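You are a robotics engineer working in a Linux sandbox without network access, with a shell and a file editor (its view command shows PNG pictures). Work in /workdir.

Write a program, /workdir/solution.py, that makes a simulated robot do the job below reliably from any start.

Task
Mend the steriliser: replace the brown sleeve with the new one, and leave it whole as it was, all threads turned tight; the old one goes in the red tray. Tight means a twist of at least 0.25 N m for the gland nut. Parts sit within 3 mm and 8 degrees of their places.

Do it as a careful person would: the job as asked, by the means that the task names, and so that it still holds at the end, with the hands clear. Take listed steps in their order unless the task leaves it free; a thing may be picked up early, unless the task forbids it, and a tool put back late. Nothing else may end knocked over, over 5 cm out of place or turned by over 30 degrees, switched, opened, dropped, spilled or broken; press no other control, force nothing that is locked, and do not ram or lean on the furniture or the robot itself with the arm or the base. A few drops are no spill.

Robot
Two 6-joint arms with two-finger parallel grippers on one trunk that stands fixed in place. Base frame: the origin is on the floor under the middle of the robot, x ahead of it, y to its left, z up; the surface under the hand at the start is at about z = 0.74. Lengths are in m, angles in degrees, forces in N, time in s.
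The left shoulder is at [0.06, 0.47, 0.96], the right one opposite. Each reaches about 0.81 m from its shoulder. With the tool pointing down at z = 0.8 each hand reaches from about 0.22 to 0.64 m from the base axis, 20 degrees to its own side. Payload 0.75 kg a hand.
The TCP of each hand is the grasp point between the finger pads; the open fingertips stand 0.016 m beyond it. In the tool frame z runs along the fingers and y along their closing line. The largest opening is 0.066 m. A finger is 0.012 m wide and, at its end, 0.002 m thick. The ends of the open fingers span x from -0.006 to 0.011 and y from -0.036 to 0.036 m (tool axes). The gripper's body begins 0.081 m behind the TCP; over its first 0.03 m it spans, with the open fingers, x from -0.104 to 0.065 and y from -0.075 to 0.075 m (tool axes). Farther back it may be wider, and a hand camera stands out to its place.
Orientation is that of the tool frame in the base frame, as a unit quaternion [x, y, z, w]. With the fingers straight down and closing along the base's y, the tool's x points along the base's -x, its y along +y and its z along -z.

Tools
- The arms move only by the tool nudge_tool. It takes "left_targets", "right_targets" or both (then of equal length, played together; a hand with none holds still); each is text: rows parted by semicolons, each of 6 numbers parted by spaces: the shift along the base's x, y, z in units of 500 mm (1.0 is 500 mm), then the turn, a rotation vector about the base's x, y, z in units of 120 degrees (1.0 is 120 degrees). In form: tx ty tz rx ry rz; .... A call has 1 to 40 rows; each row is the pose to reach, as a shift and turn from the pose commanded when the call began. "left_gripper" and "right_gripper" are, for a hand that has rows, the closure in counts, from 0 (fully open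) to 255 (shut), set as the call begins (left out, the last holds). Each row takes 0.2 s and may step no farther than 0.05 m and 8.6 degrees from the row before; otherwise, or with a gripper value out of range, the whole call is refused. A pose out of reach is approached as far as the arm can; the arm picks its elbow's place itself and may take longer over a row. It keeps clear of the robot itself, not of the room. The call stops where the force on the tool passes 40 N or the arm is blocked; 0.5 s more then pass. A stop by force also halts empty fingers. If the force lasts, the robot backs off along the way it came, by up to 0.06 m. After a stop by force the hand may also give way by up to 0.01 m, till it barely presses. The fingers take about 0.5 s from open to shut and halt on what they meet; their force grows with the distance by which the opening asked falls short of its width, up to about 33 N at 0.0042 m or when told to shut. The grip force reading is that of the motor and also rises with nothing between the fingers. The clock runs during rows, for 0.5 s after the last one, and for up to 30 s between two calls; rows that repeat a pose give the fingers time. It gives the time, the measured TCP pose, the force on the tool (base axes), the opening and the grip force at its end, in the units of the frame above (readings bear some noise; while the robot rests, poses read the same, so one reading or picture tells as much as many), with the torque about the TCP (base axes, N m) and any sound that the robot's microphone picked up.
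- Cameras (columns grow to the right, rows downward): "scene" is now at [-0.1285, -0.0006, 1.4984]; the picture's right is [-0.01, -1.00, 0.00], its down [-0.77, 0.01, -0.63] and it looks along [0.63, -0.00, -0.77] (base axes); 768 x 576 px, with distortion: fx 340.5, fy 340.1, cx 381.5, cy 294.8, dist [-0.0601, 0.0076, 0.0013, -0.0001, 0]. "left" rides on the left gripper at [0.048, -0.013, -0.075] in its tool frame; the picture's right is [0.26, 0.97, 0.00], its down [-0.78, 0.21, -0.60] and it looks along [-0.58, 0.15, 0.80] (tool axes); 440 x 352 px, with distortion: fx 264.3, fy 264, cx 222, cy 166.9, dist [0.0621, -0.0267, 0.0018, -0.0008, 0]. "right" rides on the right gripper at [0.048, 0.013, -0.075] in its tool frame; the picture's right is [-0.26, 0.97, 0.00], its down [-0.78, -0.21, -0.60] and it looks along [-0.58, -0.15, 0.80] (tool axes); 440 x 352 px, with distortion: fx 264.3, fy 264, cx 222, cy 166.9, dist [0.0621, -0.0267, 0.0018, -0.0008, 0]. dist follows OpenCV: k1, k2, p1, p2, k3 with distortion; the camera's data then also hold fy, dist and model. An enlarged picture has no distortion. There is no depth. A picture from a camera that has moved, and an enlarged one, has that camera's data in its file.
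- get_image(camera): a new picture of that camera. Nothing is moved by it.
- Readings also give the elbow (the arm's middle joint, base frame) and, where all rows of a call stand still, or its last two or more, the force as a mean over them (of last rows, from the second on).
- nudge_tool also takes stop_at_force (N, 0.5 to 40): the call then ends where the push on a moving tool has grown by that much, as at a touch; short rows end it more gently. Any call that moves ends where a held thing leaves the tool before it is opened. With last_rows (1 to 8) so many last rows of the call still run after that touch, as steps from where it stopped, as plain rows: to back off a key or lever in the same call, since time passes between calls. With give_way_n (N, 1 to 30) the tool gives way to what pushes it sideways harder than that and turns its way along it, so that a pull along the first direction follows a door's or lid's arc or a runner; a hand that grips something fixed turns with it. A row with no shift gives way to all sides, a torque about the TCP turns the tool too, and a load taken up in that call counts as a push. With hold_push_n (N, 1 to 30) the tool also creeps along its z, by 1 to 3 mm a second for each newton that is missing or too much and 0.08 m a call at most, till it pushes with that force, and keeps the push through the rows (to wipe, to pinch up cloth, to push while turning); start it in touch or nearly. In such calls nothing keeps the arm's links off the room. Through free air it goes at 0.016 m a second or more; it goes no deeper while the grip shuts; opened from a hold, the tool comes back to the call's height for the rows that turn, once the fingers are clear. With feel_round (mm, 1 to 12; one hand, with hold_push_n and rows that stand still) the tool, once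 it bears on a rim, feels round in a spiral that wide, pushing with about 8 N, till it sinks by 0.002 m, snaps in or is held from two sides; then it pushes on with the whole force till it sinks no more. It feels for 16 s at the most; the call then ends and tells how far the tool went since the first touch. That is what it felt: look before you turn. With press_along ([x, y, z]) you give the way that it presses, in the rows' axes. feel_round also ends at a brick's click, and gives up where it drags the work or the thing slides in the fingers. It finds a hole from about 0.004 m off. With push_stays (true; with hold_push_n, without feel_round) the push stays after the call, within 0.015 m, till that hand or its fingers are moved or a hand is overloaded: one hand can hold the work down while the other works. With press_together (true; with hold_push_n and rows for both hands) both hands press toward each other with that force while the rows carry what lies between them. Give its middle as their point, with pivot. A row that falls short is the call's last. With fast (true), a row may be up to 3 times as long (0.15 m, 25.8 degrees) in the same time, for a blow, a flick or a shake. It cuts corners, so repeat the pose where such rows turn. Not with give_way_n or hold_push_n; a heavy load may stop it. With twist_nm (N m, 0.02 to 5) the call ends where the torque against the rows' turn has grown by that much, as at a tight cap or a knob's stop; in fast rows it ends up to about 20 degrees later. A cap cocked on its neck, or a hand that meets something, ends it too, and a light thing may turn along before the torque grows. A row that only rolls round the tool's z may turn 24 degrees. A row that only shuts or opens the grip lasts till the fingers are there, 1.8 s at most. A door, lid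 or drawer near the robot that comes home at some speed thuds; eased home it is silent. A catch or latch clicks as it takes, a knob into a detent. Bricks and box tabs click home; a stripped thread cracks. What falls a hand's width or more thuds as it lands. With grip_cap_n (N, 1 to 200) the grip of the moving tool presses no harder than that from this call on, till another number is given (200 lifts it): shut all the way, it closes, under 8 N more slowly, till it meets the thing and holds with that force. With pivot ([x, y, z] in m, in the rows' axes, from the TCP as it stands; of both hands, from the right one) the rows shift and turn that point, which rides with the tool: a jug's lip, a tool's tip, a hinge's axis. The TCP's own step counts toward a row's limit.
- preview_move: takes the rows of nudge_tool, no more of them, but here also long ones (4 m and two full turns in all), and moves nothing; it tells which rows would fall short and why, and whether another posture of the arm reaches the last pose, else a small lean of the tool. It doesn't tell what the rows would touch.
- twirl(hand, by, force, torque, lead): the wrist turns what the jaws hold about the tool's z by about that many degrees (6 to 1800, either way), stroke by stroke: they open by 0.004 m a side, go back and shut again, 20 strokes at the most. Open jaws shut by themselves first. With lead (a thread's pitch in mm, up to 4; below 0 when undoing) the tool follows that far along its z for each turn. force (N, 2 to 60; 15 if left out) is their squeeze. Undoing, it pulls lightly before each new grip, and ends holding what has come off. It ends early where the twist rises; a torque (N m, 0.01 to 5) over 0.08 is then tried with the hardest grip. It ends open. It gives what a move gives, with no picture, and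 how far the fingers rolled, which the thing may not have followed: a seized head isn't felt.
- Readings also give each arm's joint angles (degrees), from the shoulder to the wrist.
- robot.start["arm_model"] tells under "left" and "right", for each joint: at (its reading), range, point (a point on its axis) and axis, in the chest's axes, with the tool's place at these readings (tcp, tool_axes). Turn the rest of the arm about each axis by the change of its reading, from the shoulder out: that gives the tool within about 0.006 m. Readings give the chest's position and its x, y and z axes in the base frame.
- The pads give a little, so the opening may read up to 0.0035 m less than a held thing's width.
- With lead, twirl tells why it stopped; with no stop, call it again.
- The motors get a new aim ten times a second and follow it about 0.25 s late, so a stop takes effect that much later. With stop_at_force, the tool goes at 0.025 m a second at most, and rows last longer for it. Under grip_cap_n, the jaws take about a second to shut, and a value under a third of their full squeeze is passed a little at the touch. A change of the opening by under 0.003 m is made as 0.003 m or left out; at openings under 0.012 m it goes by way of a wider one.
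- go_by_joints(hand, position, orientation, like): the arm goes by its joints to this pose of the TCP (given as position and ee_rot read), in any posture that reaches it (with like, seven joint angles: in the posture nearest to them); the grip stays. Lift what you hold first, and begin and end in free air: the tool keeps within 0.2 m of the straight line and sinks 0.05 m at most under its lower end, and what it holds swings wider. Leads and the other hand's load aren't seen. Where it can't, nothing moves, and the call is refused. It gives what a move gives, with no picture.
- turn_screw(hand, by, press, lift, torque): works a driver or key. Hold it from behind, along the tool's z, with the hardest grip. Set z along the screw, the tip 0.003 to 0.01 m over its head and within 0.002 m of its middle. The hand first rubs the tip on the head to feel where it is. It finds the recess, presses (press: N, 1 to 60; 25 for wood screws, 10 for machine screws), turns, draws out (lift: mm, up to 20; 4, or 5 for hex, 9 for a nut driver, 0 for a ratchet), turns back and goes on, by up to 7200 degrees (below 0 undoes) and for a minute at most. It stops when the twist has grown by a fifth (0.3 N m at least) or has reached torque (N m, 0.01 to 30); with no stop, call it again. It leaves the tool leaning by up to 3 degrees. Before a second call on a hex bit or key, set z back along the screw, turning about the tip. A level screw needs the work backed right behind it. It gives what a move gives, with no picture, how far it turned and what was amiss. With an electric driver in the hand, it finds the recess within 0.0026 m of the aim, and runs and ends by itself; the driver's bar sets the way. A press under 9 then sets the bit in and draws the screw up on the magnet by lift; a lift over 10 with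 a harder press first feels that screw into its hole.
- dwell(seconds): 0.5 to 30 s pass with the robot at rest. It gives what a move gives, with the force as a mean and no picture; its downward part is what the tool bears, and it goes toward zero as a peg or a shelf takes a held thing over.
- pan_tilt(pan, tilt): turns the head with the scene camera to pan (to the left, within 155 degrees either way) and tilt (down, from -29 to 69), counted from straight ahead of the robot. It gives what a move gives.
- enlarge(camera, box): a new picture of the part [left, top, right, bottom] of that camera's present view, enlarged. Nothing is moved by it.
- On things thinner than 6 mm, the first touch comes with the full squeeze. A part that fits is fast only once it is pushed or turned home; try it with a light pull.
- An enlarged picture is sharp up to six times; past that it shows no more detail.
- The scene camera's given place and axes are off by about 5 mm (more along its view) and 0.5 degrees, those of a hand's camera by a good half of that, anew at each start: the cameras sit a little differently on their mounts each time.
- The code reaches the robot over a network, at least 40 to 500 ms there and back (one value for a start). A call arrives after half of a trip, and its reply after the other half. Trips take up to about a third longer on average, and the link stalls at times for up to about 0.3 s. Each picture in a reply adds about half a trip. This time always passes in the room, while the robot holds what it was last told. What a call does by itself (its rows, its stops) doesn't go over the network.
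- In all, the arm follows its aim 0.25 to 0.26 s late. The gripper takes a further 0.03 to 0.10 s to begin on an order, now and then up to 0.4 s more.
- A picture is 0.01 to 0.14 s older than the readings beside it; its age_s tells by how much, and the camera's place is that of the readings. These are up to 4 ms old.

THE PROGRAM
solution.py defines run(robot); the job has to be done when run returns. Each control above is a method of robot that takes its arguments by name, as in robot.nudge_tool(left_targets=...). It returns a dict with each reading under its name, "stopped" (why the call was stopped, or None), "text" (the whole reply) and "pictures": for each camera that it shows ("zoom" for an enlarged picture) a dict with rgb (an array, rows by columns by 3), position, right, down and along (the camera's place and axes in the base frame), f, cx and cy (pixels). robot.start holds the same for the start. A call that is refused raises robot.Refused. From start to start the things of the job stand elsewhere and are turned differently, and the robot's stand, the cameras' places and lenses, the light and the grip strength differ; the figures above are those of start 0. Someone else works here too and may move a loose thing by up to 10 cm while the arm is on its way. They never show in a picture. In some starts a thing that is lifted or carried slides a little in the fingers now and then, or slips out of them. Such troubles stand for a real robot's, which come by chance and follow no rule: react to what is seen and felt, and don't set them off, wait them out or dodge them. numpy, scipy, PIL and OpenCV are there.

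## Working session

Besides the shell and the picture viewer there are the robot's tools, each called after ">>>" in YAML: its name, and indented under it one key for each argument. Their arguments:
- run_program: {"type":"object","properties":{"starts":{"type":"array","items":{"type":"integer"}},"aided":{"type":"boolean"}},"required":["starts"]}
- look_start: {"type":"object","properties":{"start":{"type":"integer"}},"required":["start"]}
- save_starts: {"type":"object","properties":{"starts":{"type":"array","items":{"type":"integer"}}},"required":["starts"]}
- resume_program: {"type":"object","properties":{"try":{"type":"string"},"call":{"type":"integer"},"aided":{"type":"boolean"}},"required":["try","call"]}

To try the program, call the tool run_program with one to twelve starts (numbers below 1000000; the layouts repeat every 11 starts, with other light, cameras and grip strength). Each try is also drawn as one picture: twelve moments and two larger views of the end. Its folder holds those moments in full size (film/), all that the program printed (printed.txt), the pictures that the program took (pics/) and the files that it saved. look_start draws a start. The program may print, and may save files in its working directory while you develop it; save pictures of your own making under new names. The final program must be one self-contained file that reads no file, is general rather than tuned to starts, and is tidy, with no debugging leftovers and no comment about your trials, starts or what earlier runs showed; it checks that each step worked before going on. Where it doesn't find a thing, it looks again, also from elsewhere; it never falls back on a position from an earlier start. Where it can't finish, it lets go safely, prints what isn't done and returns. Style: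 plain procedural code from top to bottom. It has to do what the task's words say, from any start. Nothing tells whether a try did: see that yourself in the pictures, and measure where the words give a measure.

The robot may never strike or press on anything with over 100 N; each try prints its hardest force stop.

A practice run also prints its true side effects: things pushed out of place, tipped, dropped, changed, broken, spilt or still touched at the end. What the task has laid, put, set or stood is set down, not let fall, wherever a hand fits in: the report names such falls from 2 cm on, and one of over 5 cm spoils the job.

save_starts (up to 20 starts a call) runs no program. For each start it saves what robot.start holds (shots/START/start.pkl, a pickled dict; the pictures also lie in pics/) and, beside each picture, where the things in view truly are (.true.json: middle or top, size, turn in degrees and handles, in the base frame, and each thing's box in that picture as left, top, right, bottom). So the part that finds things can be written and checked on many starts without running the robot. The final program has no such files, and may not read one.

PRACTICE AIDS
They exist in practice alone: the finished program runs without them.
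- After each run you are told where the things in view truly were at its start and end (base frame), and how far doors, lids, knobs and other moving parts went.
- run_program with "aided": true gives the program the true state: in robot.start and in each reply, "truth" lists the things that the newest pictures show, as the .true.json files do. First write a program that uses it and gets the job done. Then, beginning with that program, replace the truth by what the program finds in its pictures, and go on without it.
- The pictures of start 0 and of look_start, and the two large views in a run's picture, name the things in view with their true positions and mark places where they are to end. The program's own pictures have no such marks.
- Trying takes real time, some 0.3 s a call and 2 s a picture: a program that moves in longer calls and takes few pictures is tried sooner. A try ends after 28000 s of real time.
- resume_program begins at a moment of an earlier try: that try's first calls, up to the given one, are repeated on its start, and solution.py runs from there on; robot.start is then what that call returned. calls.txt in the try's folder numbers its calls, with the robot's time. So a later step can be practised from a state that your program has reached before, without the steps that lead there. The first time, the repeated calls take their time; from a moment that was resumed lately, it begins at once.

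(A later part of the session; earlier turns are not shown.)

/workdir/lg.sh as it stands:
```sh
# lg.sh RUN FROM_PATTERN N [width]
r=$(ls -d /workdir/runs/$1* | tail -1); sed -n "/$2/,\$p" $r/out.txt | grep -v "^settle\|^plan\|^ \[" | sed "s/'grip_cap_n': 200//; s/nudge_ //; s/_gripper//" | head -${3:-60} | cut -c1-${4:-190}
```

>>> run_program:
  starts: [44,45,46,47,48,49,50,51,52,53,54]
  aided: false

```text
start 44: the program ran to its end; ended at 835 s after 496 calls; force stops 0; side effects: none; picture: runs/032_start44/film.png
truly, at the start (base frame, m): new sleeve middle [0.421, 0.11, 0.823], turned -56.0 degrees; gland nut middle [0.436, -0.04, 0.9], turned -90.0 degrees; lamp cover middle [0.436, -0.04, 0.921], turned -90.0 degrees; scrap top [0.406, -0.235, 0.754], turned -90.0 degrees; lamp chamber middle [0.436, -0.04, 0.822], turned -90.0 degrees; red tray middle [0.406, -0.235, 0.765], turned -90.0 degrees; beige work board middle [0.391, -0.04, 0.775], turned -90.0 degrees; blue water sample middle [0.396, -0.395, 0.754], turned -178.0 degrees
truly, at the end (base frame, m): new sleeve middle [0.456, -0.031, 0.842], turned -146.0 degrees; gland nut middle [0.456, -0.031, 0.9], turned -98.0 degrees; lamp cover middle [0.456, -0.031, 0.921], turned -72.0 degrees; brown sleeve middle [0.408, -0.24, 0.768], turned -97.0 degrees; scrap top [0.406, -0.235, 0.754], turned -90.0 degrees; brown sample box left front ear middle [0.309, -0.482, 0.741], turned to -0.0 degrees (shut 90.0, open 0.0); blue water sample middle [0.396, -0.395, 0.754], turned -178.0 degrees; brown sample box left side middle [0.399, -0.482, 0.741], turned to 0.0 degrees (shut 90.0, open 0.0); brown sample box inner wall middle [0.262, -0.585, 0.741], turned to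 0.0 degrees (shut 90.0, open 0.0); brown sample box wall top middle [0.286, -0.585, 0.741], turned to -0.0 degrees (shut 90.0, open 0.0); brown sample box front wall middle [0.311, -0.585, 0.741], turned to -0.0 degrees (shut 90.0, open 0.0); brown sample box middle [0.399, -0.585, 0.741], turned -90.0 degrees; red tray middle [0.406, -0.235, 0.765], turned -90.0 degrees; brown sample box left back ear middle [0.487, -0.482, 0.741], turned to 0.0 degrees (shut 90.0, open 0.0); brown sample box right front ear middle [0.309, -0.688, 0.741], turned to -0.0 degrees (shut 90.0, open 0.0)
truly, parts that move: brown sample box left front ear turns from 90 (shut) to 0 (open) degrees: -0 at the start, -0 to -0 on the way, -0 at the end; brown sample box left side turns from 90 (shut) to 0 (open) degrees: 0 at the start, 0 to 0 on the way, 0 at the end; brown sample box inner wall turns from 90 (shut) to 0 (open) degrees: 0 at the start, 0 to 0 on the way, 0 at the end; brown sample box wall top turns from 90 (shut) to 0 (open) degrees: -0 at the start, -0 to -0 on the way, -0 at the end; brown sample box front wall turns from 90 (shut) to 0 (open) degrees: -0 at the start, -0 to -0 on the way, -0 at the end; brown sample box left back ear turns from 90 (shut) to 0 (open) degrees: 0 at the start, 0 to 0 on the way, 0 at the end; brown sample box right front ear turns from 90 (shut) to 0 (open) degrees: -0 at the start, -0 to -0 on the way, -0 at the end; brown sample box back wall turns from 90 (shut) to 0 (open) degrees: -0 at the start, -0 to -0 on the way, -0 at the end
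The steriliser is mended.

start 45: the program ran to its end; ended at 1001 s after 455 calls; force stops 0; side effects: none; picture: runs/032_start45/film.png
truly, at the start (base frame, m): new sleeve middle [0.548, 0.157, 0.794], turned 67.0 degrees; gland nut middle [0.386, 0.11, 0.9], turned -90.0 degrees; lamp cover middle [0.386, 0.11, 0.921], turned -90.0 degrees; scrap top [0.356, -0.085, 0.754], turned -90.0 degrees; lamp chamber middle [0.386, 0.11, 0.822], turned -90.0 degrees; red tray middle [0.356, -0.085, 0.765], turned -90.0 degrees; beige work board middle [0.341, 0.11, 0.775], turned -90.0 degrees; blue water sample middle [0.347, -0.245, 0.754], turned -178.0 degrees; steriliser leaflet middle [0.664, 0.082, 0.873], turned -82.0 degrees; brown sample box left front ear middle [0.259, -0.332, 0.741], turned to -0.0 degrees (shut 90.0, open 0.0); brown sample box left side middle [0.349, -0.332, 0.741], turned to 0.0 degrees (shut 90.0, open 0.0); brown sample box left back ear middle [0.437, -0.332, 0.741], turned to 0.0 degrees (shut 90.0, open 0.0)
truly, at the end (base frame, m): new sleeve middle [0.386, 0.113, 0.842], turned 109.0 degrees; gland nut middle [0.385, 0.113, 0.9], turned -64.0 degrees; lamp cover middle [0.385, 0.113, 0.921], turned -107.0 degrees; brown sleeve middle [0.357, -0.081, 0.768], turned 82.0 degrees; scrap top [0.356, -0.085, 0.754], turned -90.0 degrees; brown sample box front wall middle [0.261, -0.435, 0.741], turned to -0.0 degrees (shut 90.0, open 0.0); brown sample box wall top middle [0.236, -0.435, 0.741], turned to -0.0 degrees (shut 90.0, open 0.0); brown sample box inner wall middle [0.212, -0.435, 0.741], turned to 0.0 degrees (shut 90.0, open 0.0); brown sample box middle [0.349, -0.435, 0.741],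 turned -90.0 degrees; brown sample box right front ear middle [0.259, -0.538, 0.741], turned to -0.0 degrees (shut 90.0, open 0.0); brown sample box left front ear middle [0.259, -0.332, 0.741], turned to -0.0 degrees (shut 90.0, open 0.0); brown sample box right side middle [0.35, -0.538, 0.741], turned to 0.0 degrees (shut 90.0, open 0.0); brown sample box left side middle [0.349, -0.332, 0.741], turned to 0.0 degrees (shut 90.0, open 0.0); red water sample middle [0.287, -0.635, 0.754], turned 174.0 degrees; brown sample box back wall middle [0.438, -0.435, 0.741], turned to -0.0 degrees (shut 90.0, open 0.0); brown sample box right back ear middle [0.437, -0.538, 0.741], turned to 0.0 degrees (shut 90.0, open 0.0)
truly, parts that move: brown sample box left front ear turns from 90 (shut) to 0 (open) degrees: -0 at the start, -0 to -0 on the way, -0 at the end; brown sample box left side turns from 90 (shut) to 0 (open) degrees: 0 at the start, 0 to 0 on the way, 0 at the end; brown sample box left back ear turns from 90 (shut) to 0 (open) degrees: 0 at the start, 0 to 0 on the way, 0 at the end; brown sample box front wall turns from 90 (shut) to 0 (open) degrees: -0 at the start, -0 to -0 on the way, -0 at the end; brown sample box wall top turns from 90 (shut) to 0 (open) degrees: -0 at the start, -0 to -0 on the way, -0 at the end; brown sample box inner wall turns from 90 (shut) to 0 (open) degrees: 0 at the start, 0 to 0 on the way, 0 at the end; brown sample box right front ear turns from 90 (shut) to 0 (open) degrees: -0 at the start, -0 to -0 on the way, -0 at the end; brown sample box right side turns from 90 (shut) to 0 (open) degrees: 0 at the start, 0 to 0 on the way, 0 at the end
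Trying again: the nut is not where it was
The steriliser is mended.

start 46: the program ran to its end; ended at 559 s after 280 calls; force stops 0; side effects: none; picture: runs/032_start46/film.png
truly, at the start (base frame, m): new sleeve middle [0.538, 0.267, 0.823], turned 131.0 degrees; gland nut middle [0.436, 0.16, 0.9], turned -90.0 degrees; lamp cover middle [0.436, 0.16, 0.921], turned -90.0 degrees; scrap top [0.406, -0.035, 0.754], turned -90.0 degrees; lamp chamber middle [0.436, 0.16, 0.822], turned -90.0 degrees; red tray middle [0.406, -0.035, 0.765], turned -90.0 degrees; beige work board middle [0.391, 0.16, 0.775], turned -90.0 degrees; blue water sample middle [0.396, -0.195, 0.754], turned -178.0 degrees; brown sample box left front ear middle [0.309, -0.282, 0.741], turned to -0.0 degrees (shut 90.0, open 0.0); steriliser leaflet middle [0.706, 0.232, 0.873], turned -88.0 degrees; brown sample box left side middle [0.399, -0.282, 0.741], turned to 0.0 degrees (shut 90.0, open 0.0); brown sample box left back ear middle [0.487, -0.282, 0.741], turned to 0.0 degrees (shut 90.0, open 0.0)
truly, at the end (base frame, m): new sleeve middle [0.538, 0.267, 0.823], turned 131.0 degrees; lamp tube middle [0.361, 0.334, 0.824], turned -90.0 degrees; gland nut middle [0.276, 0.248, 0.763], turned -63.0 degrees; lamp cover middle [0.305, 0.159, 0.766], turned -140.0 degrees; brown sleeve middle [0.278, 0.07, 0.823], turned -90.0 degrees; scrap top [0.406, -0.035, 0.754], turned -90.0 degrees; brown sample box inner wall middle [0.262, -0.385, 0.741], turned to 0.0 degrees (shut 90.0, open 0.0); brown sample box wall top middle [0.286, -0.385, 0.741], turned to -0.0 degrees (shut 90.0, open 0.0); brown sample box right front ear middle [0.309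, -0.488, 0.741], turned to -0.0 degrees (shut 90.0, open 0.0); brown sample box front wall middle [0.311, -0.385, 0.741], turned to -0.0 degrees (shut 90.0, open 0.0); red water sample middle [0.336, -0.585, 0.754], turned 174.0 degrees; brown sample box right side middle [0.399, -0.488, 0.741], turned to 0.0 degrees (shut 90.0, open 0.0); brown sample box middle [0.399, -0.385, 0.741], turned -90.0 degrees; brown sample box left front ear middle [0.309, -0.282, 0.741], turned to -0.0 degrees (shut 90.0, open 0.0); brown sample box left side middle [0.399, -0.282, 0.741], turned to 0.0 degrees (shut 90.0, open 0.0); brown sample box right back ear middle [0.487, -0.488, 0.741], turned to 0.0 degrees (shut 90.0, open 0.0)
truly, parts that move: brown sample box left front ear turns from 90 (shut) to 0 (open) degrees: -0 at the start, -0 to -0 on the way, -0 at the end; brown sample box left side turns from 90 (shut) to 0 (open) degrees: 0 at the start, 0 to 0 on the way, 0 at the end; brown sample box left back ear turns from 90 (shut) to 0 (open) degrees: 0 at the start, 0 to 0 on the way, 0 at the end; brown sample box inner wall turns from 90 (shut) to 0 (open) degrees: 0 at the start, 0 to 0 on the way, 0 at the end; brown sample box right front ear turns from 90 (shut) to 0 (open) degrees: -0 at the start, -0 to -0 on the way, -0 at the end; brown sample box wall top turns from 90 (shut) to 0 (open) degrees: -0 at the start, -0 to -0 on the way, -0 at the end; brown sample box front wall turns from 90 (shut) to 0 (open) degrees: -0 at the start, -0 to -0 on the way, -0 at the end; brown sample box right side turns from 90 (shut) to 0 (open) degrees: 0 at the start, 0 to 0 on the way, 0 at the end
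Trying again: there is no way to bring the old sleeve to its place
Trying again: there is no way to bring the old sleeve to its place
Trying again: there is no way to bring the old sleeve to its place
Trying again: there is no way to bring the old sleeve to its place
Trying again: there is no way to bring the old sleeve to its place
Trying again: there is no way to bring the old sleeve to its place
Trying again: there is no way to bring the old sleeve to its place
Trying again: there is no way to bring the old sleeve to its place
Stopped: the old sleeve did not get to its place
Not done: lay the brown sleeve in the red tray; fit the new sleeve; tighten the gland nut; put the lamp back; press the cover on; see that the brown sleeve still lies in the tray

start 47: the program ran to its end; ended at 914 s after 483 calls; force stops 0; side effects: none; picture: runs/032_start47/film.png
truly, at the start (base frame, m): new sleeve middle [0.406, 0.173, 0.823], turned 124.0 degrees; gland nut middle [0.436, 0.06, 0.9], turned -90.0 degrees; lamp cover middle [0.436, 0.06, 0.921], turned -90.0 degrees; scrap top [0.406, -0.135, 0.754], turned -90.0 degrees; red tray middle [0.406, -0.135, 0.765], turned -90.0 degrees; lamp chamber middle [0.436, 0.06, 0.822], turned -90.0 degrees; beige work board middle [0.391, 0.06, 0.775], turned -90.0 degrees; blue water sample middle [0.397, -0.295, 0.754], turned -178.0 degrees; brown sample box left front ear middle [0.309, -0.382, 0.741], turned to -0.0 degrees (shut 90.0, open 0.0)
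truly, at the end (base frame, m): new sleeve middle [0.439, 0.058, 0.842], turned 74.0 degrees; gland nut middle [0.439, 0.058, 0.9], turned -130.0 degrees; lamp cover middle [0.439, 0.058, 0.921], turned -91.0 degrees; brown sleeve middle [0.407, -0.131, 0.768], turned 82.0 degrees; scrap top [0.406, -0.135, 0.754], turned -90.0 degrees; brown sample box inner wall middle [0.262, -0.485, 0.741], turned to 0.0 degrees (shut 90.0, open 0.0); brown sample box wall top middle [0.286, -0.485, 0.741], turned to -0.0 degrees (shut 90.0, open 0.0); brown sample box left front ear middle [0.309, -0.382, 0.741], turned to -0.0 degrees (shut 90.0, open 0.0); brown sample box front wall middle [0.311, -0.485, 0.741], turned to -0.0 degrees (shut 90.0, open 0.0); brown sample box left side middle [0.399, -0.382, 0.741], turned to 0.0 degrees (shut 90.0, open 0.0); brown sample box middle [0.399, -0.485, 0.741], turned -90.0 degrees; brown sample box right front ear middle [0.309, -0.588, 0.741], turned to -0.0 degrees (shut 90.0, open 0.0); blue water sample middle [0.397, -0.295, 0.754], turned -178.0 degrees; brown sample box right side middle [0.4, -0.588, 0.741], turned to 0.0 degrees (shut 90.0, open 0.0); brown sample box left back ear middle [0.487, -0.382, 0.741], turned to 0.0 degrees (shut 90.0, open 0.0); brown sample box back wall middle [0.488, -0.485, 0.741], turned to -0.0 degrees (shut 90.0, open 0.0)
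truly, parts that move: brown sample box left front ear turns from 90 (shut) to 0 (open) degrees: -0 at the start, -0 to -0 on the way, -0 at the end; brown sample box inner wall turns from 90 (shut) to 0 (open) degrees: 0 at the start, 0 to 0 on the way, 0 at the end; brown sample box wall top turns from 90 (shut) to 0 (open) degrees: -0 at the start, -0 to -0 on the way, -0 at the end; brown sample box front wall turns from 90 (shut) to 0 (open) degrees: -0 at the start, -0 to -0 on the way, -0 at the end; brown sample box left side turns from 90 (shut) to 0 (open) degrees: 0 at the start, 0 to 0 on the way, 0 at the end; brown sample box right front ear turns from 90 (shut) to 0 (open) degrees: -0 at the start, -0 to -0 on the way, -0 at the end; brown sample box right side turns from 90 (shut) to 0 (open) degrees: 0 at the start, 0 to 0 on the way, 0 at the end; brown sample box back wall turns from 90 (shut) to 0 (open) degrees: -0 at the start, -0 to -0 on the way, -0 at the end
The steriliser is mended.

start 48: the program ran to its end; ended at 841 s after 492 calls; force stops 0; side effects: none; picture: runs/032_start48/film.png
truly, at the start (base frame, m): new sleeve middle [0.412, 0.214, 0.823], turned -66.0 degrees; gland nut middle [0.436, 0.06, 0.9], turned -90.0 degrees; lamp cover middle [0.436, 0.06, 0.921], turned -90.0 degrees; scrap top [0.406, -0.135, 0.754], turned -90.0 degrees; red tray middle [0.406, -0.135, 0.765], turned -90.0 degrees; lamp chamber middle [0.436, 0.06, 0.822], turned -90.0 degrees; beige work board middle [0.391, 0.06, 0.775], turned -90.0 degrees; blue water sample middle [0.397, -0.295, 0.754], turned -178.0 degrees; brown sample box left front ear middle [0.309, -0.382, 0.741], turned to -0.0 degrees (shut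 90.0, open 0.0); steriliser leaflet middle [0.666, 0.134, 0.873], turned -92.0 degrees
truly, at the end (base frame, m): new sleeve middle [0.444, 0.058, 0.842], turned -114.0 degrees; gland nut middle [0.444, 0.057, 0.9], turned 1.0 degrees; lamp cover middle [0.444, 0.057, 0.921], turned -77.0 degrees; brown sleeve middle [0.409, -0.125, 0.768], turned 90.0 degrees; scrap top [0.406, -0.135, 0.754], turned -90.0 degrees; brown sample box inner wall middle [0.262, -0.485, 0.741], turned to 0.0 degrees (shut 90.0, open 0.0); brown sample box wall top middle [0.286, -0.485, 0.741], turned to -0.0 degrees (shut 90.0, open 0.0); brown sample box front wall middle [0.311, -0.485, 0.741], turned to -0.0 degrees (shut 90.0, open 0.0); brown sample box left front ear middle [0.309, -0.382, 0.741], turned to -0.0 degrees (shut 90.0, open 0.0); brown sample box middle [0.399, -0.485, 0.741], turned -90.0 degrees; brown sample box left side middle [0.399, -0.382, 0.741], turned to 0.0 degrees (shut 90.0, open 0.0); brown sample box right front ear middle [0.309, -0.588, 0.741], turned to -0.0 degrees (shut 90.0, open 0.0); blue water sample middle [0.397, -0.295, 0.754], turned -178.0 degrees; brown sample box right side middle [0.4, -0.588, 0.741], turned to 0.0 degrees (shut 90.0, open 0.0); brown sample box back wall middle [0.488, -0.485, 0.741], turned to -0.0 degrees (shut 90.0, open 0.0); brown sample box left back ear middle [0.487, -0.382, 0.741], turned to 0.0 degrees (shut 90.0, open 0.0)
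truly, parts that move: brown sample box left front ear turns from 90 (shut) to 0 (open) degrees: -0 at the start, -0 to -0 on the way, -0 at the end; brown sample box inner wall turns from 90 (shut) to 0 (open) degrees: 0 at the start, 0 to 0 on the way, 0 at the end; brown sample box wall top turns from 90 (shut) to 0 (open) degrees: -0 at the start, -0 to -0 on the way, -0 at the end; brown sample box front wall turns from 90 (shut) to 0 (open) degrees: -0 at the start, -0 to -0 on the way, -0 at the end; brown sample box left side turns from 90 (shut) to 0 (open) degrees: 0 at the start, 0 to 0 on the way, 0 at the end; brown sample box right front ear turns from 90 (shut) to 0 (open) degrees: -0 at the start, -0 to -0 on the way, -0 at the end; brown sample box right side turns from 90 (shut) to 0 (open) degrees: 0 at the start, 0 to 0 on the way, 0 at the end; brown sample box back wall turns from 90 (shut) to 0 (open) degrees: -0 at the start, -0 to -0 on the way, -0 at the end
The steriliser is mended.

start 49: the program ran to its end; ended at 1097 s after 530 calls; force stops 0; side effects: none; picture: runs/032_start49/film.png
truly, at the start (base frame, m): new sleeve middle [0.385, 0.185, 0.823], turned 47.0 degrees; gland nut middle [0.386, 0.01, 0.9], turned -90.0 degrees; lamp cover middle [0.386, 0.01, 0.921], turned -90.0 degrees; scrap top [0.356, -0.185, 0.754], turned -90.0 degrees; lamp chamber middle [0.386, 0.01, 0.822], turned -90.0 degrees; beige work board middle [0.341, 0.01, 0.775], turned -90.0 degrees; red tray middle [0.356, -0.185, 0.765], turned -90.0 degrees; steriliser leaflet middle [0.641, 0.011, 0.873], turned -82.0 degrees; blue water sample middle [0.346, -0.345, 0.754], turned -178.0 degrees
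truly, at the end (base frame, m): new sleeve middle [0.388, 0.012, 0.842], turned 65.0 degrees; gland nut middle [0.387, 0.012, 0.9], turned -61.0 degrees; lamp cover middle [0.387, 0.012, 0.921], turned -91.0 degrees; brown sleeve middle [0.356, -0.186, 0.768], turned -83.0 degrees; scrap top [0.356, -0.185, 0.754], turned -90.0 degrees; brown sample box left front ear middle [0.259, -0.432, 0.741], turned to -0.0 degrees (shut 90.0, open 0.0); brown sample box front wall middle [0.261, -0.535, 0.741], turned to -0.0 degrees (shut 90.0, open 0.0); brown sample box wall top middle [0.236, -0.535, 0.741], turned to -0.0 degrees (shut 90.0, open 0.0); brown sample box left side middle [0.349, -0.432, 0.741], turned to 0.0 degrees (shut 90.0, open 0.0); brown sample box inner wall middle [0.212, -0.535, 0.741], turned to 0.0 degrees (shut 90.0, open 0.0); blue water sample middle [0.346, -0.345, 0.754], turned -178.0 degrees; brown sample box middle [0.349, -0.535, 0.741], turned -90.0 degrees; brown sample box left back ear middle [0.437, -0.432, 0.741], turned to 0.0 degrees (shut 90.0, open 0.0); brown sample box right front ear middle [0.259, -0.638, 0.741], turned to -0.0 degrees (shut 90.0, open 0.0); brown sample box back wall middle [0.438, -0.535, 0.741], turned to -0.0 degrees (shut 90.0, open 0.0); brown sample box right side middle [0.349, -0.638, 0.741], turned to 0.0 degrees (shut 90.0, open 0.0)
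truly, parts that move: brown sample box left front ear turns from 90 (shut) to 0 (open) degrees: -0 at the start, -0 to -0 on the way, -0 at the end; brown sample box left side turns from 90 (shut) to 0 (open) degrees: 0 at the start, 0 to 0 on the way, 0 at the end; brown sample box front wall turns from 90 (shut) to 0 (open) degrees: -0 at the start, -0 to -0 on the way, -0 at the end; brown sample box wall top turns from 90 (shut) to 0 (open) degrees: -0 at the start, -0 to -0 on the way, -0 at the end; brown sample box inner wall turns from 90 (shut) to 0 (open) degrees: 0 at the start, 0 to 0 on the way, 0 at the end; brown sample box left back ear turns from 90 (shut) to 0 (open) degrees: 0 at the start, 0 to 0 on the way, 0 at the end; brown sample box back wall turns from 90 (shut) to 0 (open) degrees: -0 at the start, -0 to -0 on the way, -0 at the end; brown sample box right front ear turns from 90 (shut) to 0 (open) degrees: -0 at the start, -0 to -0 on the way, -0 at the end
Trying again: the nut is not where it was
Trying again: the nut cannot be reached
The steriliser is mended.

start 50: the program ran to its end; ended at 587 s after 343 calls; force stops 0; side effects: none; picture: runs/032_start50/film.png
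truly, at the start (base frame, m): new sleeve middle [0.528, 0.211, 0.823], turned -168.0 degrees; gland nut middle [0.486, 0.11, 0.9], turned -90.0 degrees; lamp cover middle [0.486, 0.11, 0.921], turned -90.0 degrees; scrap top [0.456, -0.085, 0.754], turned -90.0 degrees; lamp chamber middle [0.486, 0.11, 0.822], turned -90.0 degrees; beige work board middle [0.441, 0.11, 0.775], turned -90.0 degrees; red tray middle [0.456, -0.085, 0.765], turned -90.0 degrees; blue water sample middle [0.446, -0.245, 0.754], turned -178.0 degrees; brown sample box left front ear middle [0.359, -0.332, 0.741], turned to -0.0 degrees (shut 90.0, open 0.0)
truly, at the end (base frame, m): new sleeve middle [0.625, 0.146, 0.754], turned -177.0 degrees; lamp tube middle [0.412, 0.285, 0.824], turned -100.0 degrees; gland nut middle [0.326, 0.226, 0.763], turned -25.0 degrees; lamp cover middle [0.358, 0.106, 0.766], turned -100.0 degrees; brown sleeve middle [0.459, -0.09, 0.768], turned -17.0 degrees; scrap top [0.456, -0.085, 0.754], turned -90.0 degrees; brown sample box inner wall middle [0.312, -0.435, 0.741], turned to 0.0 degrees (shut 90.0, open 0.0); brown sample box wall top middle [0.336, -0.435, 0.741], turned to -0.0 degrees (shut 90.0, open 0.0); brown sample box front wall middle [0.361, -0.435, 0.741], turned to -0.0 degrees (shut 90.0, open 0.0); brown sample box right front ear middle [0.359, -0.538, 0.741], turned to -0.0 degrees (shut 90.0, open 0.0); brown sample box left front ear middle [0.359, -0.332, 0.741], turned to -0.0 degrees (shut 90.0, open 0.0); brown sample box middle [0.449, -0.435, 0.741], turned -90.0 degrees; brown sample box right side middle [0.449, -0.538, 0.741], turned to 0.0 degrees (shut 90.0, open 0.0); red water sample middle [0.386, -0.635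, 0.754], turned 174.0 degrees; brown sample box left side middle [0.449, -0.332, 0.741], turned to 0.0 degrees (shut 90.0, open 0.0); blue water sample middle [0.446, -0.245, 0.754], turned -178.0 degrees
truly, parts that move: brown sample box left front ear turns from 90 (shut) to 0 (open) degrees: -0 at the start, -0 to -0 on the way, -0 at the end; brown sample box inner wall turns from 90 (shut) to 0 (open) degrees: 0 at the start, 0 to 0 on the way, 0 at the end; brown sample box wall top turns from 90 (shut) to 0 (open) degrees: -0 at the start, -0 to -0 on the way, -0 at the end; brown sample box front wall turns from 90 (shut) to 0 (open) degrees: -0 at the start, -0 to -0 on the way, -0 at the end; brown sample box right front ear turns from 90 (shut) to 0 (open) degrees: -0 at the start, -0 to -0 on the way, -0 at the end; brown sample box right side turns from 90 (shut) to 0 (open) degrees: 0 at the start, 0 to 0 on the way, 0 at the end; brown sample box left side turns from 90 (shut) to 0 (open) degrees: 0 at the start, 0 to 0 on the way, 0 at the end; brown sample box back wall turns from 90 (shut) to 0 (open) degrees: -0 at the start, -0 to -0 on the way, -0 at the end
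Trying again: the new sleeve is not where it was
Trying again: the new sleeve is not where it was
Trying again: the fingers missed the new sleeve
Trying again: the new sleeve cannot be reached
Trying again: the new sleeve cannot be reached
Trying again: the new sleeve cannot be reached
Trying again: the new sleeve cannot be reached
Trying again: the new sleeve cannot be reached
Stopped: the new sleeve did not get to its place
Not done: fit the new sleeve; tighten the gland nut; put the lamp back; press the cover on; see that the brown sleeve still lies in the tray

start 51: the program ran to its end; ended at 933 s after 465 calls; force stops 0; side effects: none; picture: runs/032_start51/film.png
truly, at the start (base frame, m): new sleeve middle [0.536, 0.099, 0.823], turned -94.0 degrees; gland nut middle [0.436, 0.11, 0.9], turned -90.0 degrees; lamp cover middle [0.436, 0.11, 0.921], turned -90.0 degrees; scrap top [0.406, -0.085, 0.754], turned -90.0 degrees; red tray middle [0.406, -0.085, 0.765], turned -90.0 degrees; lamp chamber middle [0.436, 0.11, 0.822], turned -90.0 degrees; blue water sample middle [0.396, -0.245, 0.754], turned -178.0 degrees; beige work board middle [0.391, 0.11, 0.775], turned -90.0 degrees; brown sample box left front ear middle [0.309, -0.332, 0.741], turned to -0.0 degrees (shut 90.0, open 0.0); brown sample box left side middle [0.399, -0.332, 0.741], turned to 0.0 degrees (shut 90.0, open 0.0); steriliser leaflet middle [0.684, 0.183, 0.873], turned -89.0 degrees
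truly, at the end (base frame, m): new sleeve middle [0.434, 0.109, 0.842], turned -101.0 degrees; gland nut middle [0.434, 0.11, 0.9], turned -83.0 degrees; lamp cover middle [0.434, 0.11, 0.921], turned -101.0 degrees; brown sleeve middle [0.406, -0.077, 0.768], turned 83.0 degrees; scrap top [0.406, -0.085, 0.754], turned -90.0 degrees; brown sample box wall top middle [0.286, -0.435, 0.741], turned to -0.0 degrees (shut 90.0, open 0.0); brown sample box inner wall middle [0.262, -0.435, 0.741], turned to 0.0 degrees (shut 90.0, open 0.0); brown sample box front wall middle [0.311, -0.435, 0.741], turned to -0.0 degrees (shut 90.0, open 0.0); brown sample box right front ear middle [0.309, -0.538, 0.741], turned to -0.0 degrees (shut 90.0, open 0.0); brown sample box left front ear middle [0.309, -0.332, 0.741], turned to -0.0 degrees (shut 90.0, open 0.0); brown sample box middle [0.399, -0.435, 0.741], turned -90.0 degrees; brown sample box right side middle [0.399, -0.538, 0.741], turned to 0.0 degrees (shut 90.0, open 0.0); brown sample box left side middle [0.399, -0.332, 0.741], turned to 0.0 degrees (shut 90.0, open 0.0); red water sample middle [0.336, -0.635, 0.754], turned 174.0 degrees; brown sample box back wall middle [0.488, -0.435, 0.741], turned to -0.0 degrees (shut 90.0, open 0.0); blue water sample middle [0.396, -0.245, 0.754], turned -178.0 degrees
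truly, parts that move: brown sample box left front ear turns from 90 (shut) to 0 (open) degrees: -0 at the start, -0 to -0 on the way, -0 at the end; brown sample box left side turns from 90 (shut) to 0 (open) degrees: 0 at the start, 0 to 0 on the way, 0 at the end; brown sample box inner wall turns from 90 (shut) to 0 (open) degrees: 0 at the start, 0 to 0 on the way, 0 at the end; brown sample box wall top turns from 90 (shut) to 0 (open) degrees: -0 at the start, -0 to -0 on the way, -0 at the end; brown sample box front wall turns from 90 (shut) to 0 (open) degrees: -0 at the start, -0 to -0 on the way, -0 at the end; brown sample box right front ear turns from 90 (shut) to 0 (open) degrees: -0 at the start, -0 to -0 on the way, -0 at the end; brown sample box right side turns from 90 (shut) to 0 (open) degrees: 0 at the start, 0 to 0 on the way, 0 at the end; brown sample box back wall turns from 90 (shut) to 0 (open) degrees: -0 at the start, -0 to -0 on the way, -0 at the end
The steriliser is mended.

start 52: the program ran to its end; ended at 396 s after 246 calls; force stops 0; side effects: uv nut is still touched; picture: runs/032_start52/film.png
truly, at the start (base frame, m): new sleeve middle [0.453, 0.202, 0.823], turned -141.0 degrees; gland nut middle [0.436, -0.04, 0.9], turned -90.0 degrees; lamp cover middle [0.436, -0.04, 0.921], turned -90.0 degrees; scrap top [0.406, -0.235, 0.754], turned -90.0 degrees; lamp chamber middle [0.436, -0.04, 0.822], turned -90.0 degrees; red tray middle [0.406, -0.235, 0.765], turned -90.0 degrees; beige work board middle [0.391, -0.04, 0.775], turned -90.0 degrees; blue water sample middle [0.396, -0.395, 0.754], turned -178.0 degrees
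truly, at the end (base frame, m): new sleeve middle [0.453, 0.202, 0.823], turned -141.0 degrees; lamp tube middle [0.362, 0.135, 0.824], turned -31.0 degrees; gland nut middle [0.439, -0.035, 0.94], turned 105.0 degrees; lamp cover middle [0.306, -0.04, 0.766], turned -80.0 degrees; brown sleeve middle [0.435, -0.04, 0.842], turned -88.0 degrees; scrap top [0.406, -0.235, 0.754], turned -90.0 degrees; lamp chamber middle [0.434, -0.041, 0.822], turned -88.0 degrees; beige work board middle [0.391, -0.04, 0.775], turned -90.0 degrees; red tray middle [0.406, -0.235, 0.765], turned -90.0 degrees; steriliser leaflet middle [0.699, -0.022, 0.873], turned -84.0 degrees; blue water sample middle [0.396, -0.395, 0.754], turned -178.0 degrees
truly, parts that move: brown sample box left front ear turns from 90 (shut) to 0 (open) degrees: -0 at the start, -0 to -0 on the way, -0 at the end; brown sample box left side turns from 90 (shut) to 0 (open) degrees: 0 at the start, 0 to 0 on the way, 0 at the end; brown sample box inner wall turns from 90 (shut) to 0 (open) degrees: 0 at the start, 0 to 0 on the way, 0 at the end; brown sample box wall top turns from 90 (shut) to 0 (open) degrees: -0 at the start, -0 to -0 on the way, -0 at the end; brown sample box front wall turns from 90 (shut) to 0 (open) degrees: -0 at the start, -0 to -0 on the way, -0 at the end; brown sample box left back ear turns from 90 (shut) to 0 (open) degrees: 0 at the start, 0 to 0 on the way, 0 at the end; brown sample box right front ear turns from 90 (shut) to 0 (open) degrees: -0 at the start, -0 to -0 on the way, -0 at the end; brown sample box back wall turns from 90 (shut) to 0 (open) degrees: -0 at the start, -0 to -0 on the way, -0 at the end
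Trying again: there is no way to bring the nut to its place
Trying again: there is no way to bring the nut to its place
Trying again: there is no way to bring the nut to its place
Trying again: there is no way to bring the nut to its place
Trying again: there is no way to bring the nut to its place
Trying again: there is no way to bring the nut to its place
Trying again: there is no way to bring the nut to its place
Trying again: there is no way to bring the nut to its place
Stopped: the nut did not get to its place
Not done: undo the gland nut; lay the brown sleeve in the red tray; fit the new sleeve; tighten the gland nut; put the lamp back; press the cover on; see that the brown sleeve still lies in the tray
The right hand is not clear: there is no way to bring the nut to its place

start 53: the program ran to its end; ended at 371 s after 242 calls; force stops 0; side effects: uv nut is still touched; picture: runs/032_start53/film.png
truly, at the start (base frame, m): new sleeve middle [0.3, -0.035, 0.823], turned -90.0 degrees; gland nut middle [0.386, 0.01, 0.9], turned -90.0 degrees; lamp cover middle [0.386, 0.01, 0.921], turned -90.0 degrees; scrap top [0.356, -0.185, 0.754], turned -90.0 degrees; lamp chamber middle [0.386, 0.01, 0.822], turned -90.0 degrees; red tray middle [0.356, -0.185, 0.765], turned -90.0 degrees; beige work board middle [0.341, 0.01, 0.775], turned -90.0 degrees; blue water sample middle [0.346, -0.345, 0.754], turned -178.0 degrees; brown sample box left side middle [0.349, -0.432, 0.741], turned to 0.0 degrees (shut 90.0, open 0.0); brown sample box left front ear middle [0.259, -0.432, 0.741], turned to -0.0 degrees (shut 90.0, open 0.0)
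truly, at the end (base frame, m): new sleeve middle [0.3, -0.035, 0.823], turned -90.0 degrees; lamp tube middle [0.311, 0.186, 0.824], turned -50.0 degrees; gland nut middle [0.383, 0.014, 0.971], turned 104.0 degrees; lamp cover middle [0.285, 0.102, 0.766], turned -60.0 degrees; brown sleeve middle [0.386, 0.01, 0.842], turned -88.0 degrees; scrap top [0.356, -0.185, 0.754], turned -90.0 degrees; lamp chamber middle [0.386, 0.01, 0.822], turned -88.0 degrees; beige work board middle [0.341, 0.01, 0.775], turned -90.0 degrees; red tray middle [0.356, -0.185, 0.765], turned -90.0 degrees; steriliser leaflet middle [0.641, 0.082, 0.873], turned -100.0 degrees; brown sample box left front ear middle [0.259, -0.432, 0.741], turned to -0.0 degrees (shut 90.0, open 0.0); brown sample box left side middle [0.349, -0.432, 0.741], turned to 0.0 degrees (shut 90.0, open 0.0); blue water sample middle [0.346, -0.345, 0.754], turned -178.0 degrees; brown sample box front wall middle [0.261, -0.535, 0.741], turned to -0.0 degrees (shut 90.0, open 0.0); brown sample box wall top middle [0.236, -0.535, 0.741], turned to -0.0 degrees (shut 90.0, open 0.0); brown sample box inner wall middle [0.212, -0.535, 0.741], turned to 0.0 degrees (shut 90.0, open 0.0)
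truly, parts that move: brown sample box left side turns from 90 (shut) to 0 (open) degrees: 0 at the start, 0 to 0 on the way, 0 at the end; brown sample box left front ear turns from 90 (shut) to 0 (open) degrees: -0 at the start, -0 to -0 on the way, -0 at the end; brown sample box front wall turns from 90 (shut) to 0 (open) degrees: -0 at the start, -0 to -0 on the way, -0 at the end; brown sample box wall top turns from 90 (shut) to 0 (open) degrees: -0 at the start, -0 to -0 on the way, -0 at the end; brown sample box inner wall turns from 90 (shut) to 0 (open) degrees: 0 at the start, 0 to 0 on the way, 0 at the end; brown sample box left back ear turns from 90 (shut) to 0 (open) degrees: 0 at the start, 0 to 0 on the way, 0 at the end; brown sample box back wall turns from 90 (shut) to 0 (open) degrees: -0 at the start, -0 to -0 on the way, -0 at the end; brown sample box right front ear turns from 90 (shut) to 0 (open) degrees: -0 at the start, -0 to -0 on the way, -0 at the end
Trying again: there is no way to bring the nut to its place
Trying again: there is no way to bring the nut to its place
Trying again: there is no way to bring the nut to its place
Trying again: there is no way to bring the nut to its place
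Trying again: there is no way to bring the nut to its place
Trying again: there is no way to bring the nut to its place
Trying again: there is no way to bring the nut to its place
Trying again: there is no way to bring the nut to its place
Stopped: the nut did not get to its place
Not done: undo the gland nut; lay the brown sleeve in the red tray; fit the new sleeve; tighten the gland nut; put the lamp back; press the cover on; see that the brown sleeve still lies in the tray
The left hand is not clear: there is no way to bring the nut to its place

start 54: the program ran to its end; ended at 950 s after 502 calls; force stops 0; side effects: none; picture: runs/032_start54/film.png
truly, at the start (base frame, m): new sleeve middle [0.339, 0.062, 0.823], turned 97.0 degrees; gland nut middle [0.436, 0.06, 0.9], turned -90.0 degrees; lamp cover middle [0.436, 0.06, 0.921], turned -90.0 degrees; scrap top [0.406, -0.135, 0.754], turned -90.0 degrees; red tray middle [0.406, -0.135, 0.765], turned -90.0 degrees; lamp chamber middle [0.436, 0.06, 0.822], turned -90.0 degrees; beige work board middle [0.391, 0.06, 0.775], turned -90.0 degrees; blue water sample middle [0.397, -0.295, 0.754], turned -178.0 degrees; brown sample box left front ear middle [0.309, -0.382, 0.741], turned to -0.0 degrees (shut 90.0, open 0.0); brown sample box left side middle [0.399, -0.382, 0.741], turned to 0.0 degrees (shut 90.0, open 0.0)
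truly, at the end (base frame, m): new sleeve middle [0.437, 0.059, 0.842], turned 76.0 degrees; gland nut middle [0.437, 0.059, 0.9], turned -8.0 degrees; lamp cover middle [0.437, 0.059, 0.921], turned -104.0 degrees; brown sleeve middle [0.403, -0.138, 0.768], turned -80.0 degrees; scrap top [0.406, -0.135, 0.754], turned -90.0 degrees; brown sample box inner wall middle [0.262, -0.485, 0.741], turned to 0.0 degrees (shut 90.0, open 0.0); brown sample box wall top middle [0.286, -0.485, 0.741], turned to -0.0 degrees (shut 90.0, open 0.0); brown sample box front wall middle [0.311, -0.485, 0.741], turned to -0.0 degrees (shut 90.0, open 0.0); brown sample box left front ear middle [0.309, -0.382, 0.741], turned to -0.0 degrees (shut 90.0, open 0.0); brown sample box middle [0.399, -0.485, 0.741], turned -90.0 degrees; brown sample box left side middle [0.399, -0.382, 0.741], turned to 0.0 degrees (shut 90.0, open 0.0); brown sample box right front ear middle [0.309, -0.588, 0.741], turned to -0.0 degrees (shut 90.0, open 0.0); blue water sample middle [0.397, -0.295, 0.754], turned -178.0 degrees; brown sample box right side middle [0.4, -0.588, 0.741], turned to 0.0 degrees (shut 90.0, open 0.0); brown sample box back wall middle [0.488, -0.485, 0.741], turned to -0.0 degrees (shut 90.0, open 0.0); brown sample box left back ear middle [0.487, -0.382, 0.741], turned to 0.0 degrees (shut 90.0, open 0.0)
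truly, parts that move: brown sample box left front ear turns from 90 (shut) to 0 (open) degrees: -0 at the start, -0 to -0 on the way, -0 at the end; brown sample box left side turns from 90 (shut) to 0 (open) degrees: 0 at the start, 0 to 0 on the way, 0 at the end; brown sample box inner wall turns from 90 (shut) to 0 (open) degrees: 0 at the start, 0 to 0 on the way, 0 at the end; brown sample box wall top turns from 90 (shut) to 0 (open) degrees: -0 at the start, -0 to -0 on the way, -0 at the end; brown sample box front wall turns from 90 (shut) to 0 (open) degrees: -0 at the start, -0 to -0 on the way, -0 at the end; brown sample box right front ear turns from 90 (shut) to 0 (open) degrees: -0 at the start, -0 to -0 on the way, -0 at the end; brown sample box right side turns from 90 (shut) to 0 (open) degrees: 0 at the start, 0 to 0 on the way, 0 at the end; brown sample box back wall turns from 90 (shut) to 0 (open) degrees: -0 at the start, -0 to -0 on the way, -0 at the end
The steriliser is mended.
```

```bash
cd /workdir && for s in 46 52 53; do echo "=== $s"; grep -n "^plan\|TROUBLE\|=====" runs/032_start$s/out.txt | head -40 | cut -c1-150 | tail -12; done; echo; sh lg.sh 032_start46 "===== old sleeve tray" 32 170
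```

```text
=== 46
194:===== nut aside
205:plan nut aside left 0 0 3.7096 0.1649 [39.3  29.01 70.37 -0.68 82.85  9.61]
312:===== old sleeve tray
325:plan old sleeve tray left 50 180 8.0788 1.526 [ 57.92  29.26  61.84 -49.91 100.31 -81.06]
341:TROUBLE there is no way to bring the old sleeve to its place
348:TROUBLE there is no way to bring the old sleeve to its place
355:TROUBLE there is no way to bring the old sleeve to its place
362:TROUBLE there is no way to bring the old sleeve to its place
369:TROUBLE there is no way to bring the old sleeve to its place
376:TROUBLE there is no way to bring the old sleeve to its place
383:TROUBLE there is no way to bring the old sleeve to its place
390:TROUBLE there is no way to bring the old sleeve to its place
=== 52
148:plan lamp aside left 40 0 2.0792 1.0176 [51.93 30.48 51.21  2.67 60.11  3.  ]
149:plan lamp aside right 40 0 1.6155 1.4872 [ 56.91  19.93  68.65 -25.98  59.76  45.7 ]
202:===== nut aside
213:plan nut aside right 0 0 4.9578 1.3557 [48.66 53.47 26.1   0.57 99.94  0.96]
304:TROUBLE there is no way to bring the nut to its place
311:TROUBLE there is no way to bring the nut to its place
318:TROUBLE there is no way to bring the nut to its place
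325:TROUBLE there is no way to bring the nut to its place
332:TROUBLE there is no way to bring the nut to its place
339:TROUBLE there is no way to bring the nut to its place
346:TROUBLE there is no way to bring the nut to its place
353:TROUBLE there is no way to bring the nut to its place
=== 53
147:plan lamp aside left 40 0 2.8357 1.3948 [ 62.12  19.45  70.18 -27.32  59.89  31.53]
148:plan lamp aside right 40 0 1.438 1.3892 [ 62.48  20.09  68.25 -21.31  57.23  38.33]
196:===== nut aside
207:plan nut aside left 0 0 6.5719 0.6432 [55.03 46.92 39.72 -3.6  92.46 -2.42]
299:TROUBLE there is no way to bring the nut to its place
307:TROUBLE there is no way to bring the nut to its place
314:TROUBLE there is no way to bring the nut to its place
321:TROUBLE there is no way to bring the nut to its place
328:TROUBLE there is no way to bring the nut to its place
335:TROUBLE there is no way to bring the nut to its place
342:TROUBLE there is no way to bring the nut to its place
349:TROUBLE there is no way to bring the nut to its place

===== old sleeve tray
match chamber [(207, 624, 0.65)] 0.65 moved [ 0.01  0.01 -0.    0.    0.    0.02] 
match tray [(208, 184, 0.59)] 0.59 moved [ 0.02 -0.04 -0.03  0.    0.    0.01] 
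match old sleeve [(209, 107, 0.74)] 0.74 moved [-0.02  0.    0.02 -0.28 -0.02 -0.  ] 
confirm old sleeve 0.7421 0.2112
match new sleeve [(210, 214, 0.71)] 0.71 moved [ 0.34  0.02 -0.23 -0.06 -0.07  0.  ] 
confirm new sleeve 0.7122 0.9031
match lamp [(211, 138, 0.88)] 0.88 moved [ 0.04  0.03  0.04  0.02 -0.03  0.  ] 
confirm lamp 0.8757 0.8976
match nut [(212, 147, 0.48)] 0.48 moved [-0.43 -0.19 -0.15 -0.    0.01 -0.  ] 
confirm nut 0.4823 1.0
match cover [(213, 137, 0.65)] 0.65 moved [-0.1  -0.02  0.14  0.01  0.06  0.  ] 
confirm cover 0.6472 0.9493
  #214 t456 l {'left': 61, } p [-172.7  282.4  349. ] F [0.5, 0.4, 1.7] Tz -0.04 o 0.05 0.0
travel left 1 0.0199 15
  #215 t463 l  p [-42.3 -38.5 193.4] F [-1.8, 3.0, -0.8] Tz 0.02 o 0.05 0.1
match chamber [(216, 416, 0.54)] 0.54 moved [-0.62 -0.32  1.57 -0.18 -0.03 -0.  ] 
  #217 t467 l  p [-20.2 -15.1 181.3] F [3.0, -5.0, -0.7] Tz 0.1 o 0.05 0.2
match chamber [(218, 468, 0.47)] 0.47 moved [-0.89 -0.45  1.6  -0.29  0.1  -0.04] 
  #219 t470 l  p [ -6.4  -4.  165.1] F [0.4, -2.2, 0.5] Tz 0.07 o 0.05 0.0
  #220 t472 l  p [ -6.8  -4.  166.8] F [3.4, -3.5, 0.7] Tz 0.06 o 0.05 0.1
  #221 t474 l  p [ -6.6  -4.4 169.4] F [0.3, -1.8, -0.8] Tz 0.08 o 0.05 0.0
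  #222 t476 l {'left': 255, } p [ -6.5  -4.  170.3] F [-1.2, 1.6, 0.2] Tz -0.12 o 0.0213 32.8
  #223 t482 l  p [ -6.9  -3.6 307.2] F [-0.5, 0.2, -2.0] Tz -0.04 o 0.0213 33.2
match old sleeve [(224, 96, 0.73), (225, 154, 0.75)] 0.74 moved [ 0.8  -0.94 -0.16 -0.87 -0.4   0.01] 
TROUBLE there is no way to bring the old sleeve to its place
CHECKPOINT t225 225
  #226 t485 go_by_ l  p [ -7.1  -3.7 307.7] F [0.8, -2.4, 0.4] Tz 0.02 o 0.0213 32.4
  #227 t486 go_by_ r  p [-175.9 -601.4  356.2] F [0.6, 1.2, 0.4] Tz -0.01 o 0.0661 0.1
match chamber [(228, 528, 0.83)] 0.83 moved [-0.06  0.13 -0.02  0.    0.    0.  ] 
match tray [(229, 184, 0.57)] 0.57 moved [ 0.01  0.11 -0.03  0.    0.   -0.  ] 
match old sleeve [(230, 96, 0.73), (231, 157, 0.75)] 0.74 moved [ 0.01  0.   -0.36  0.05  0.   -0.  ] 
```

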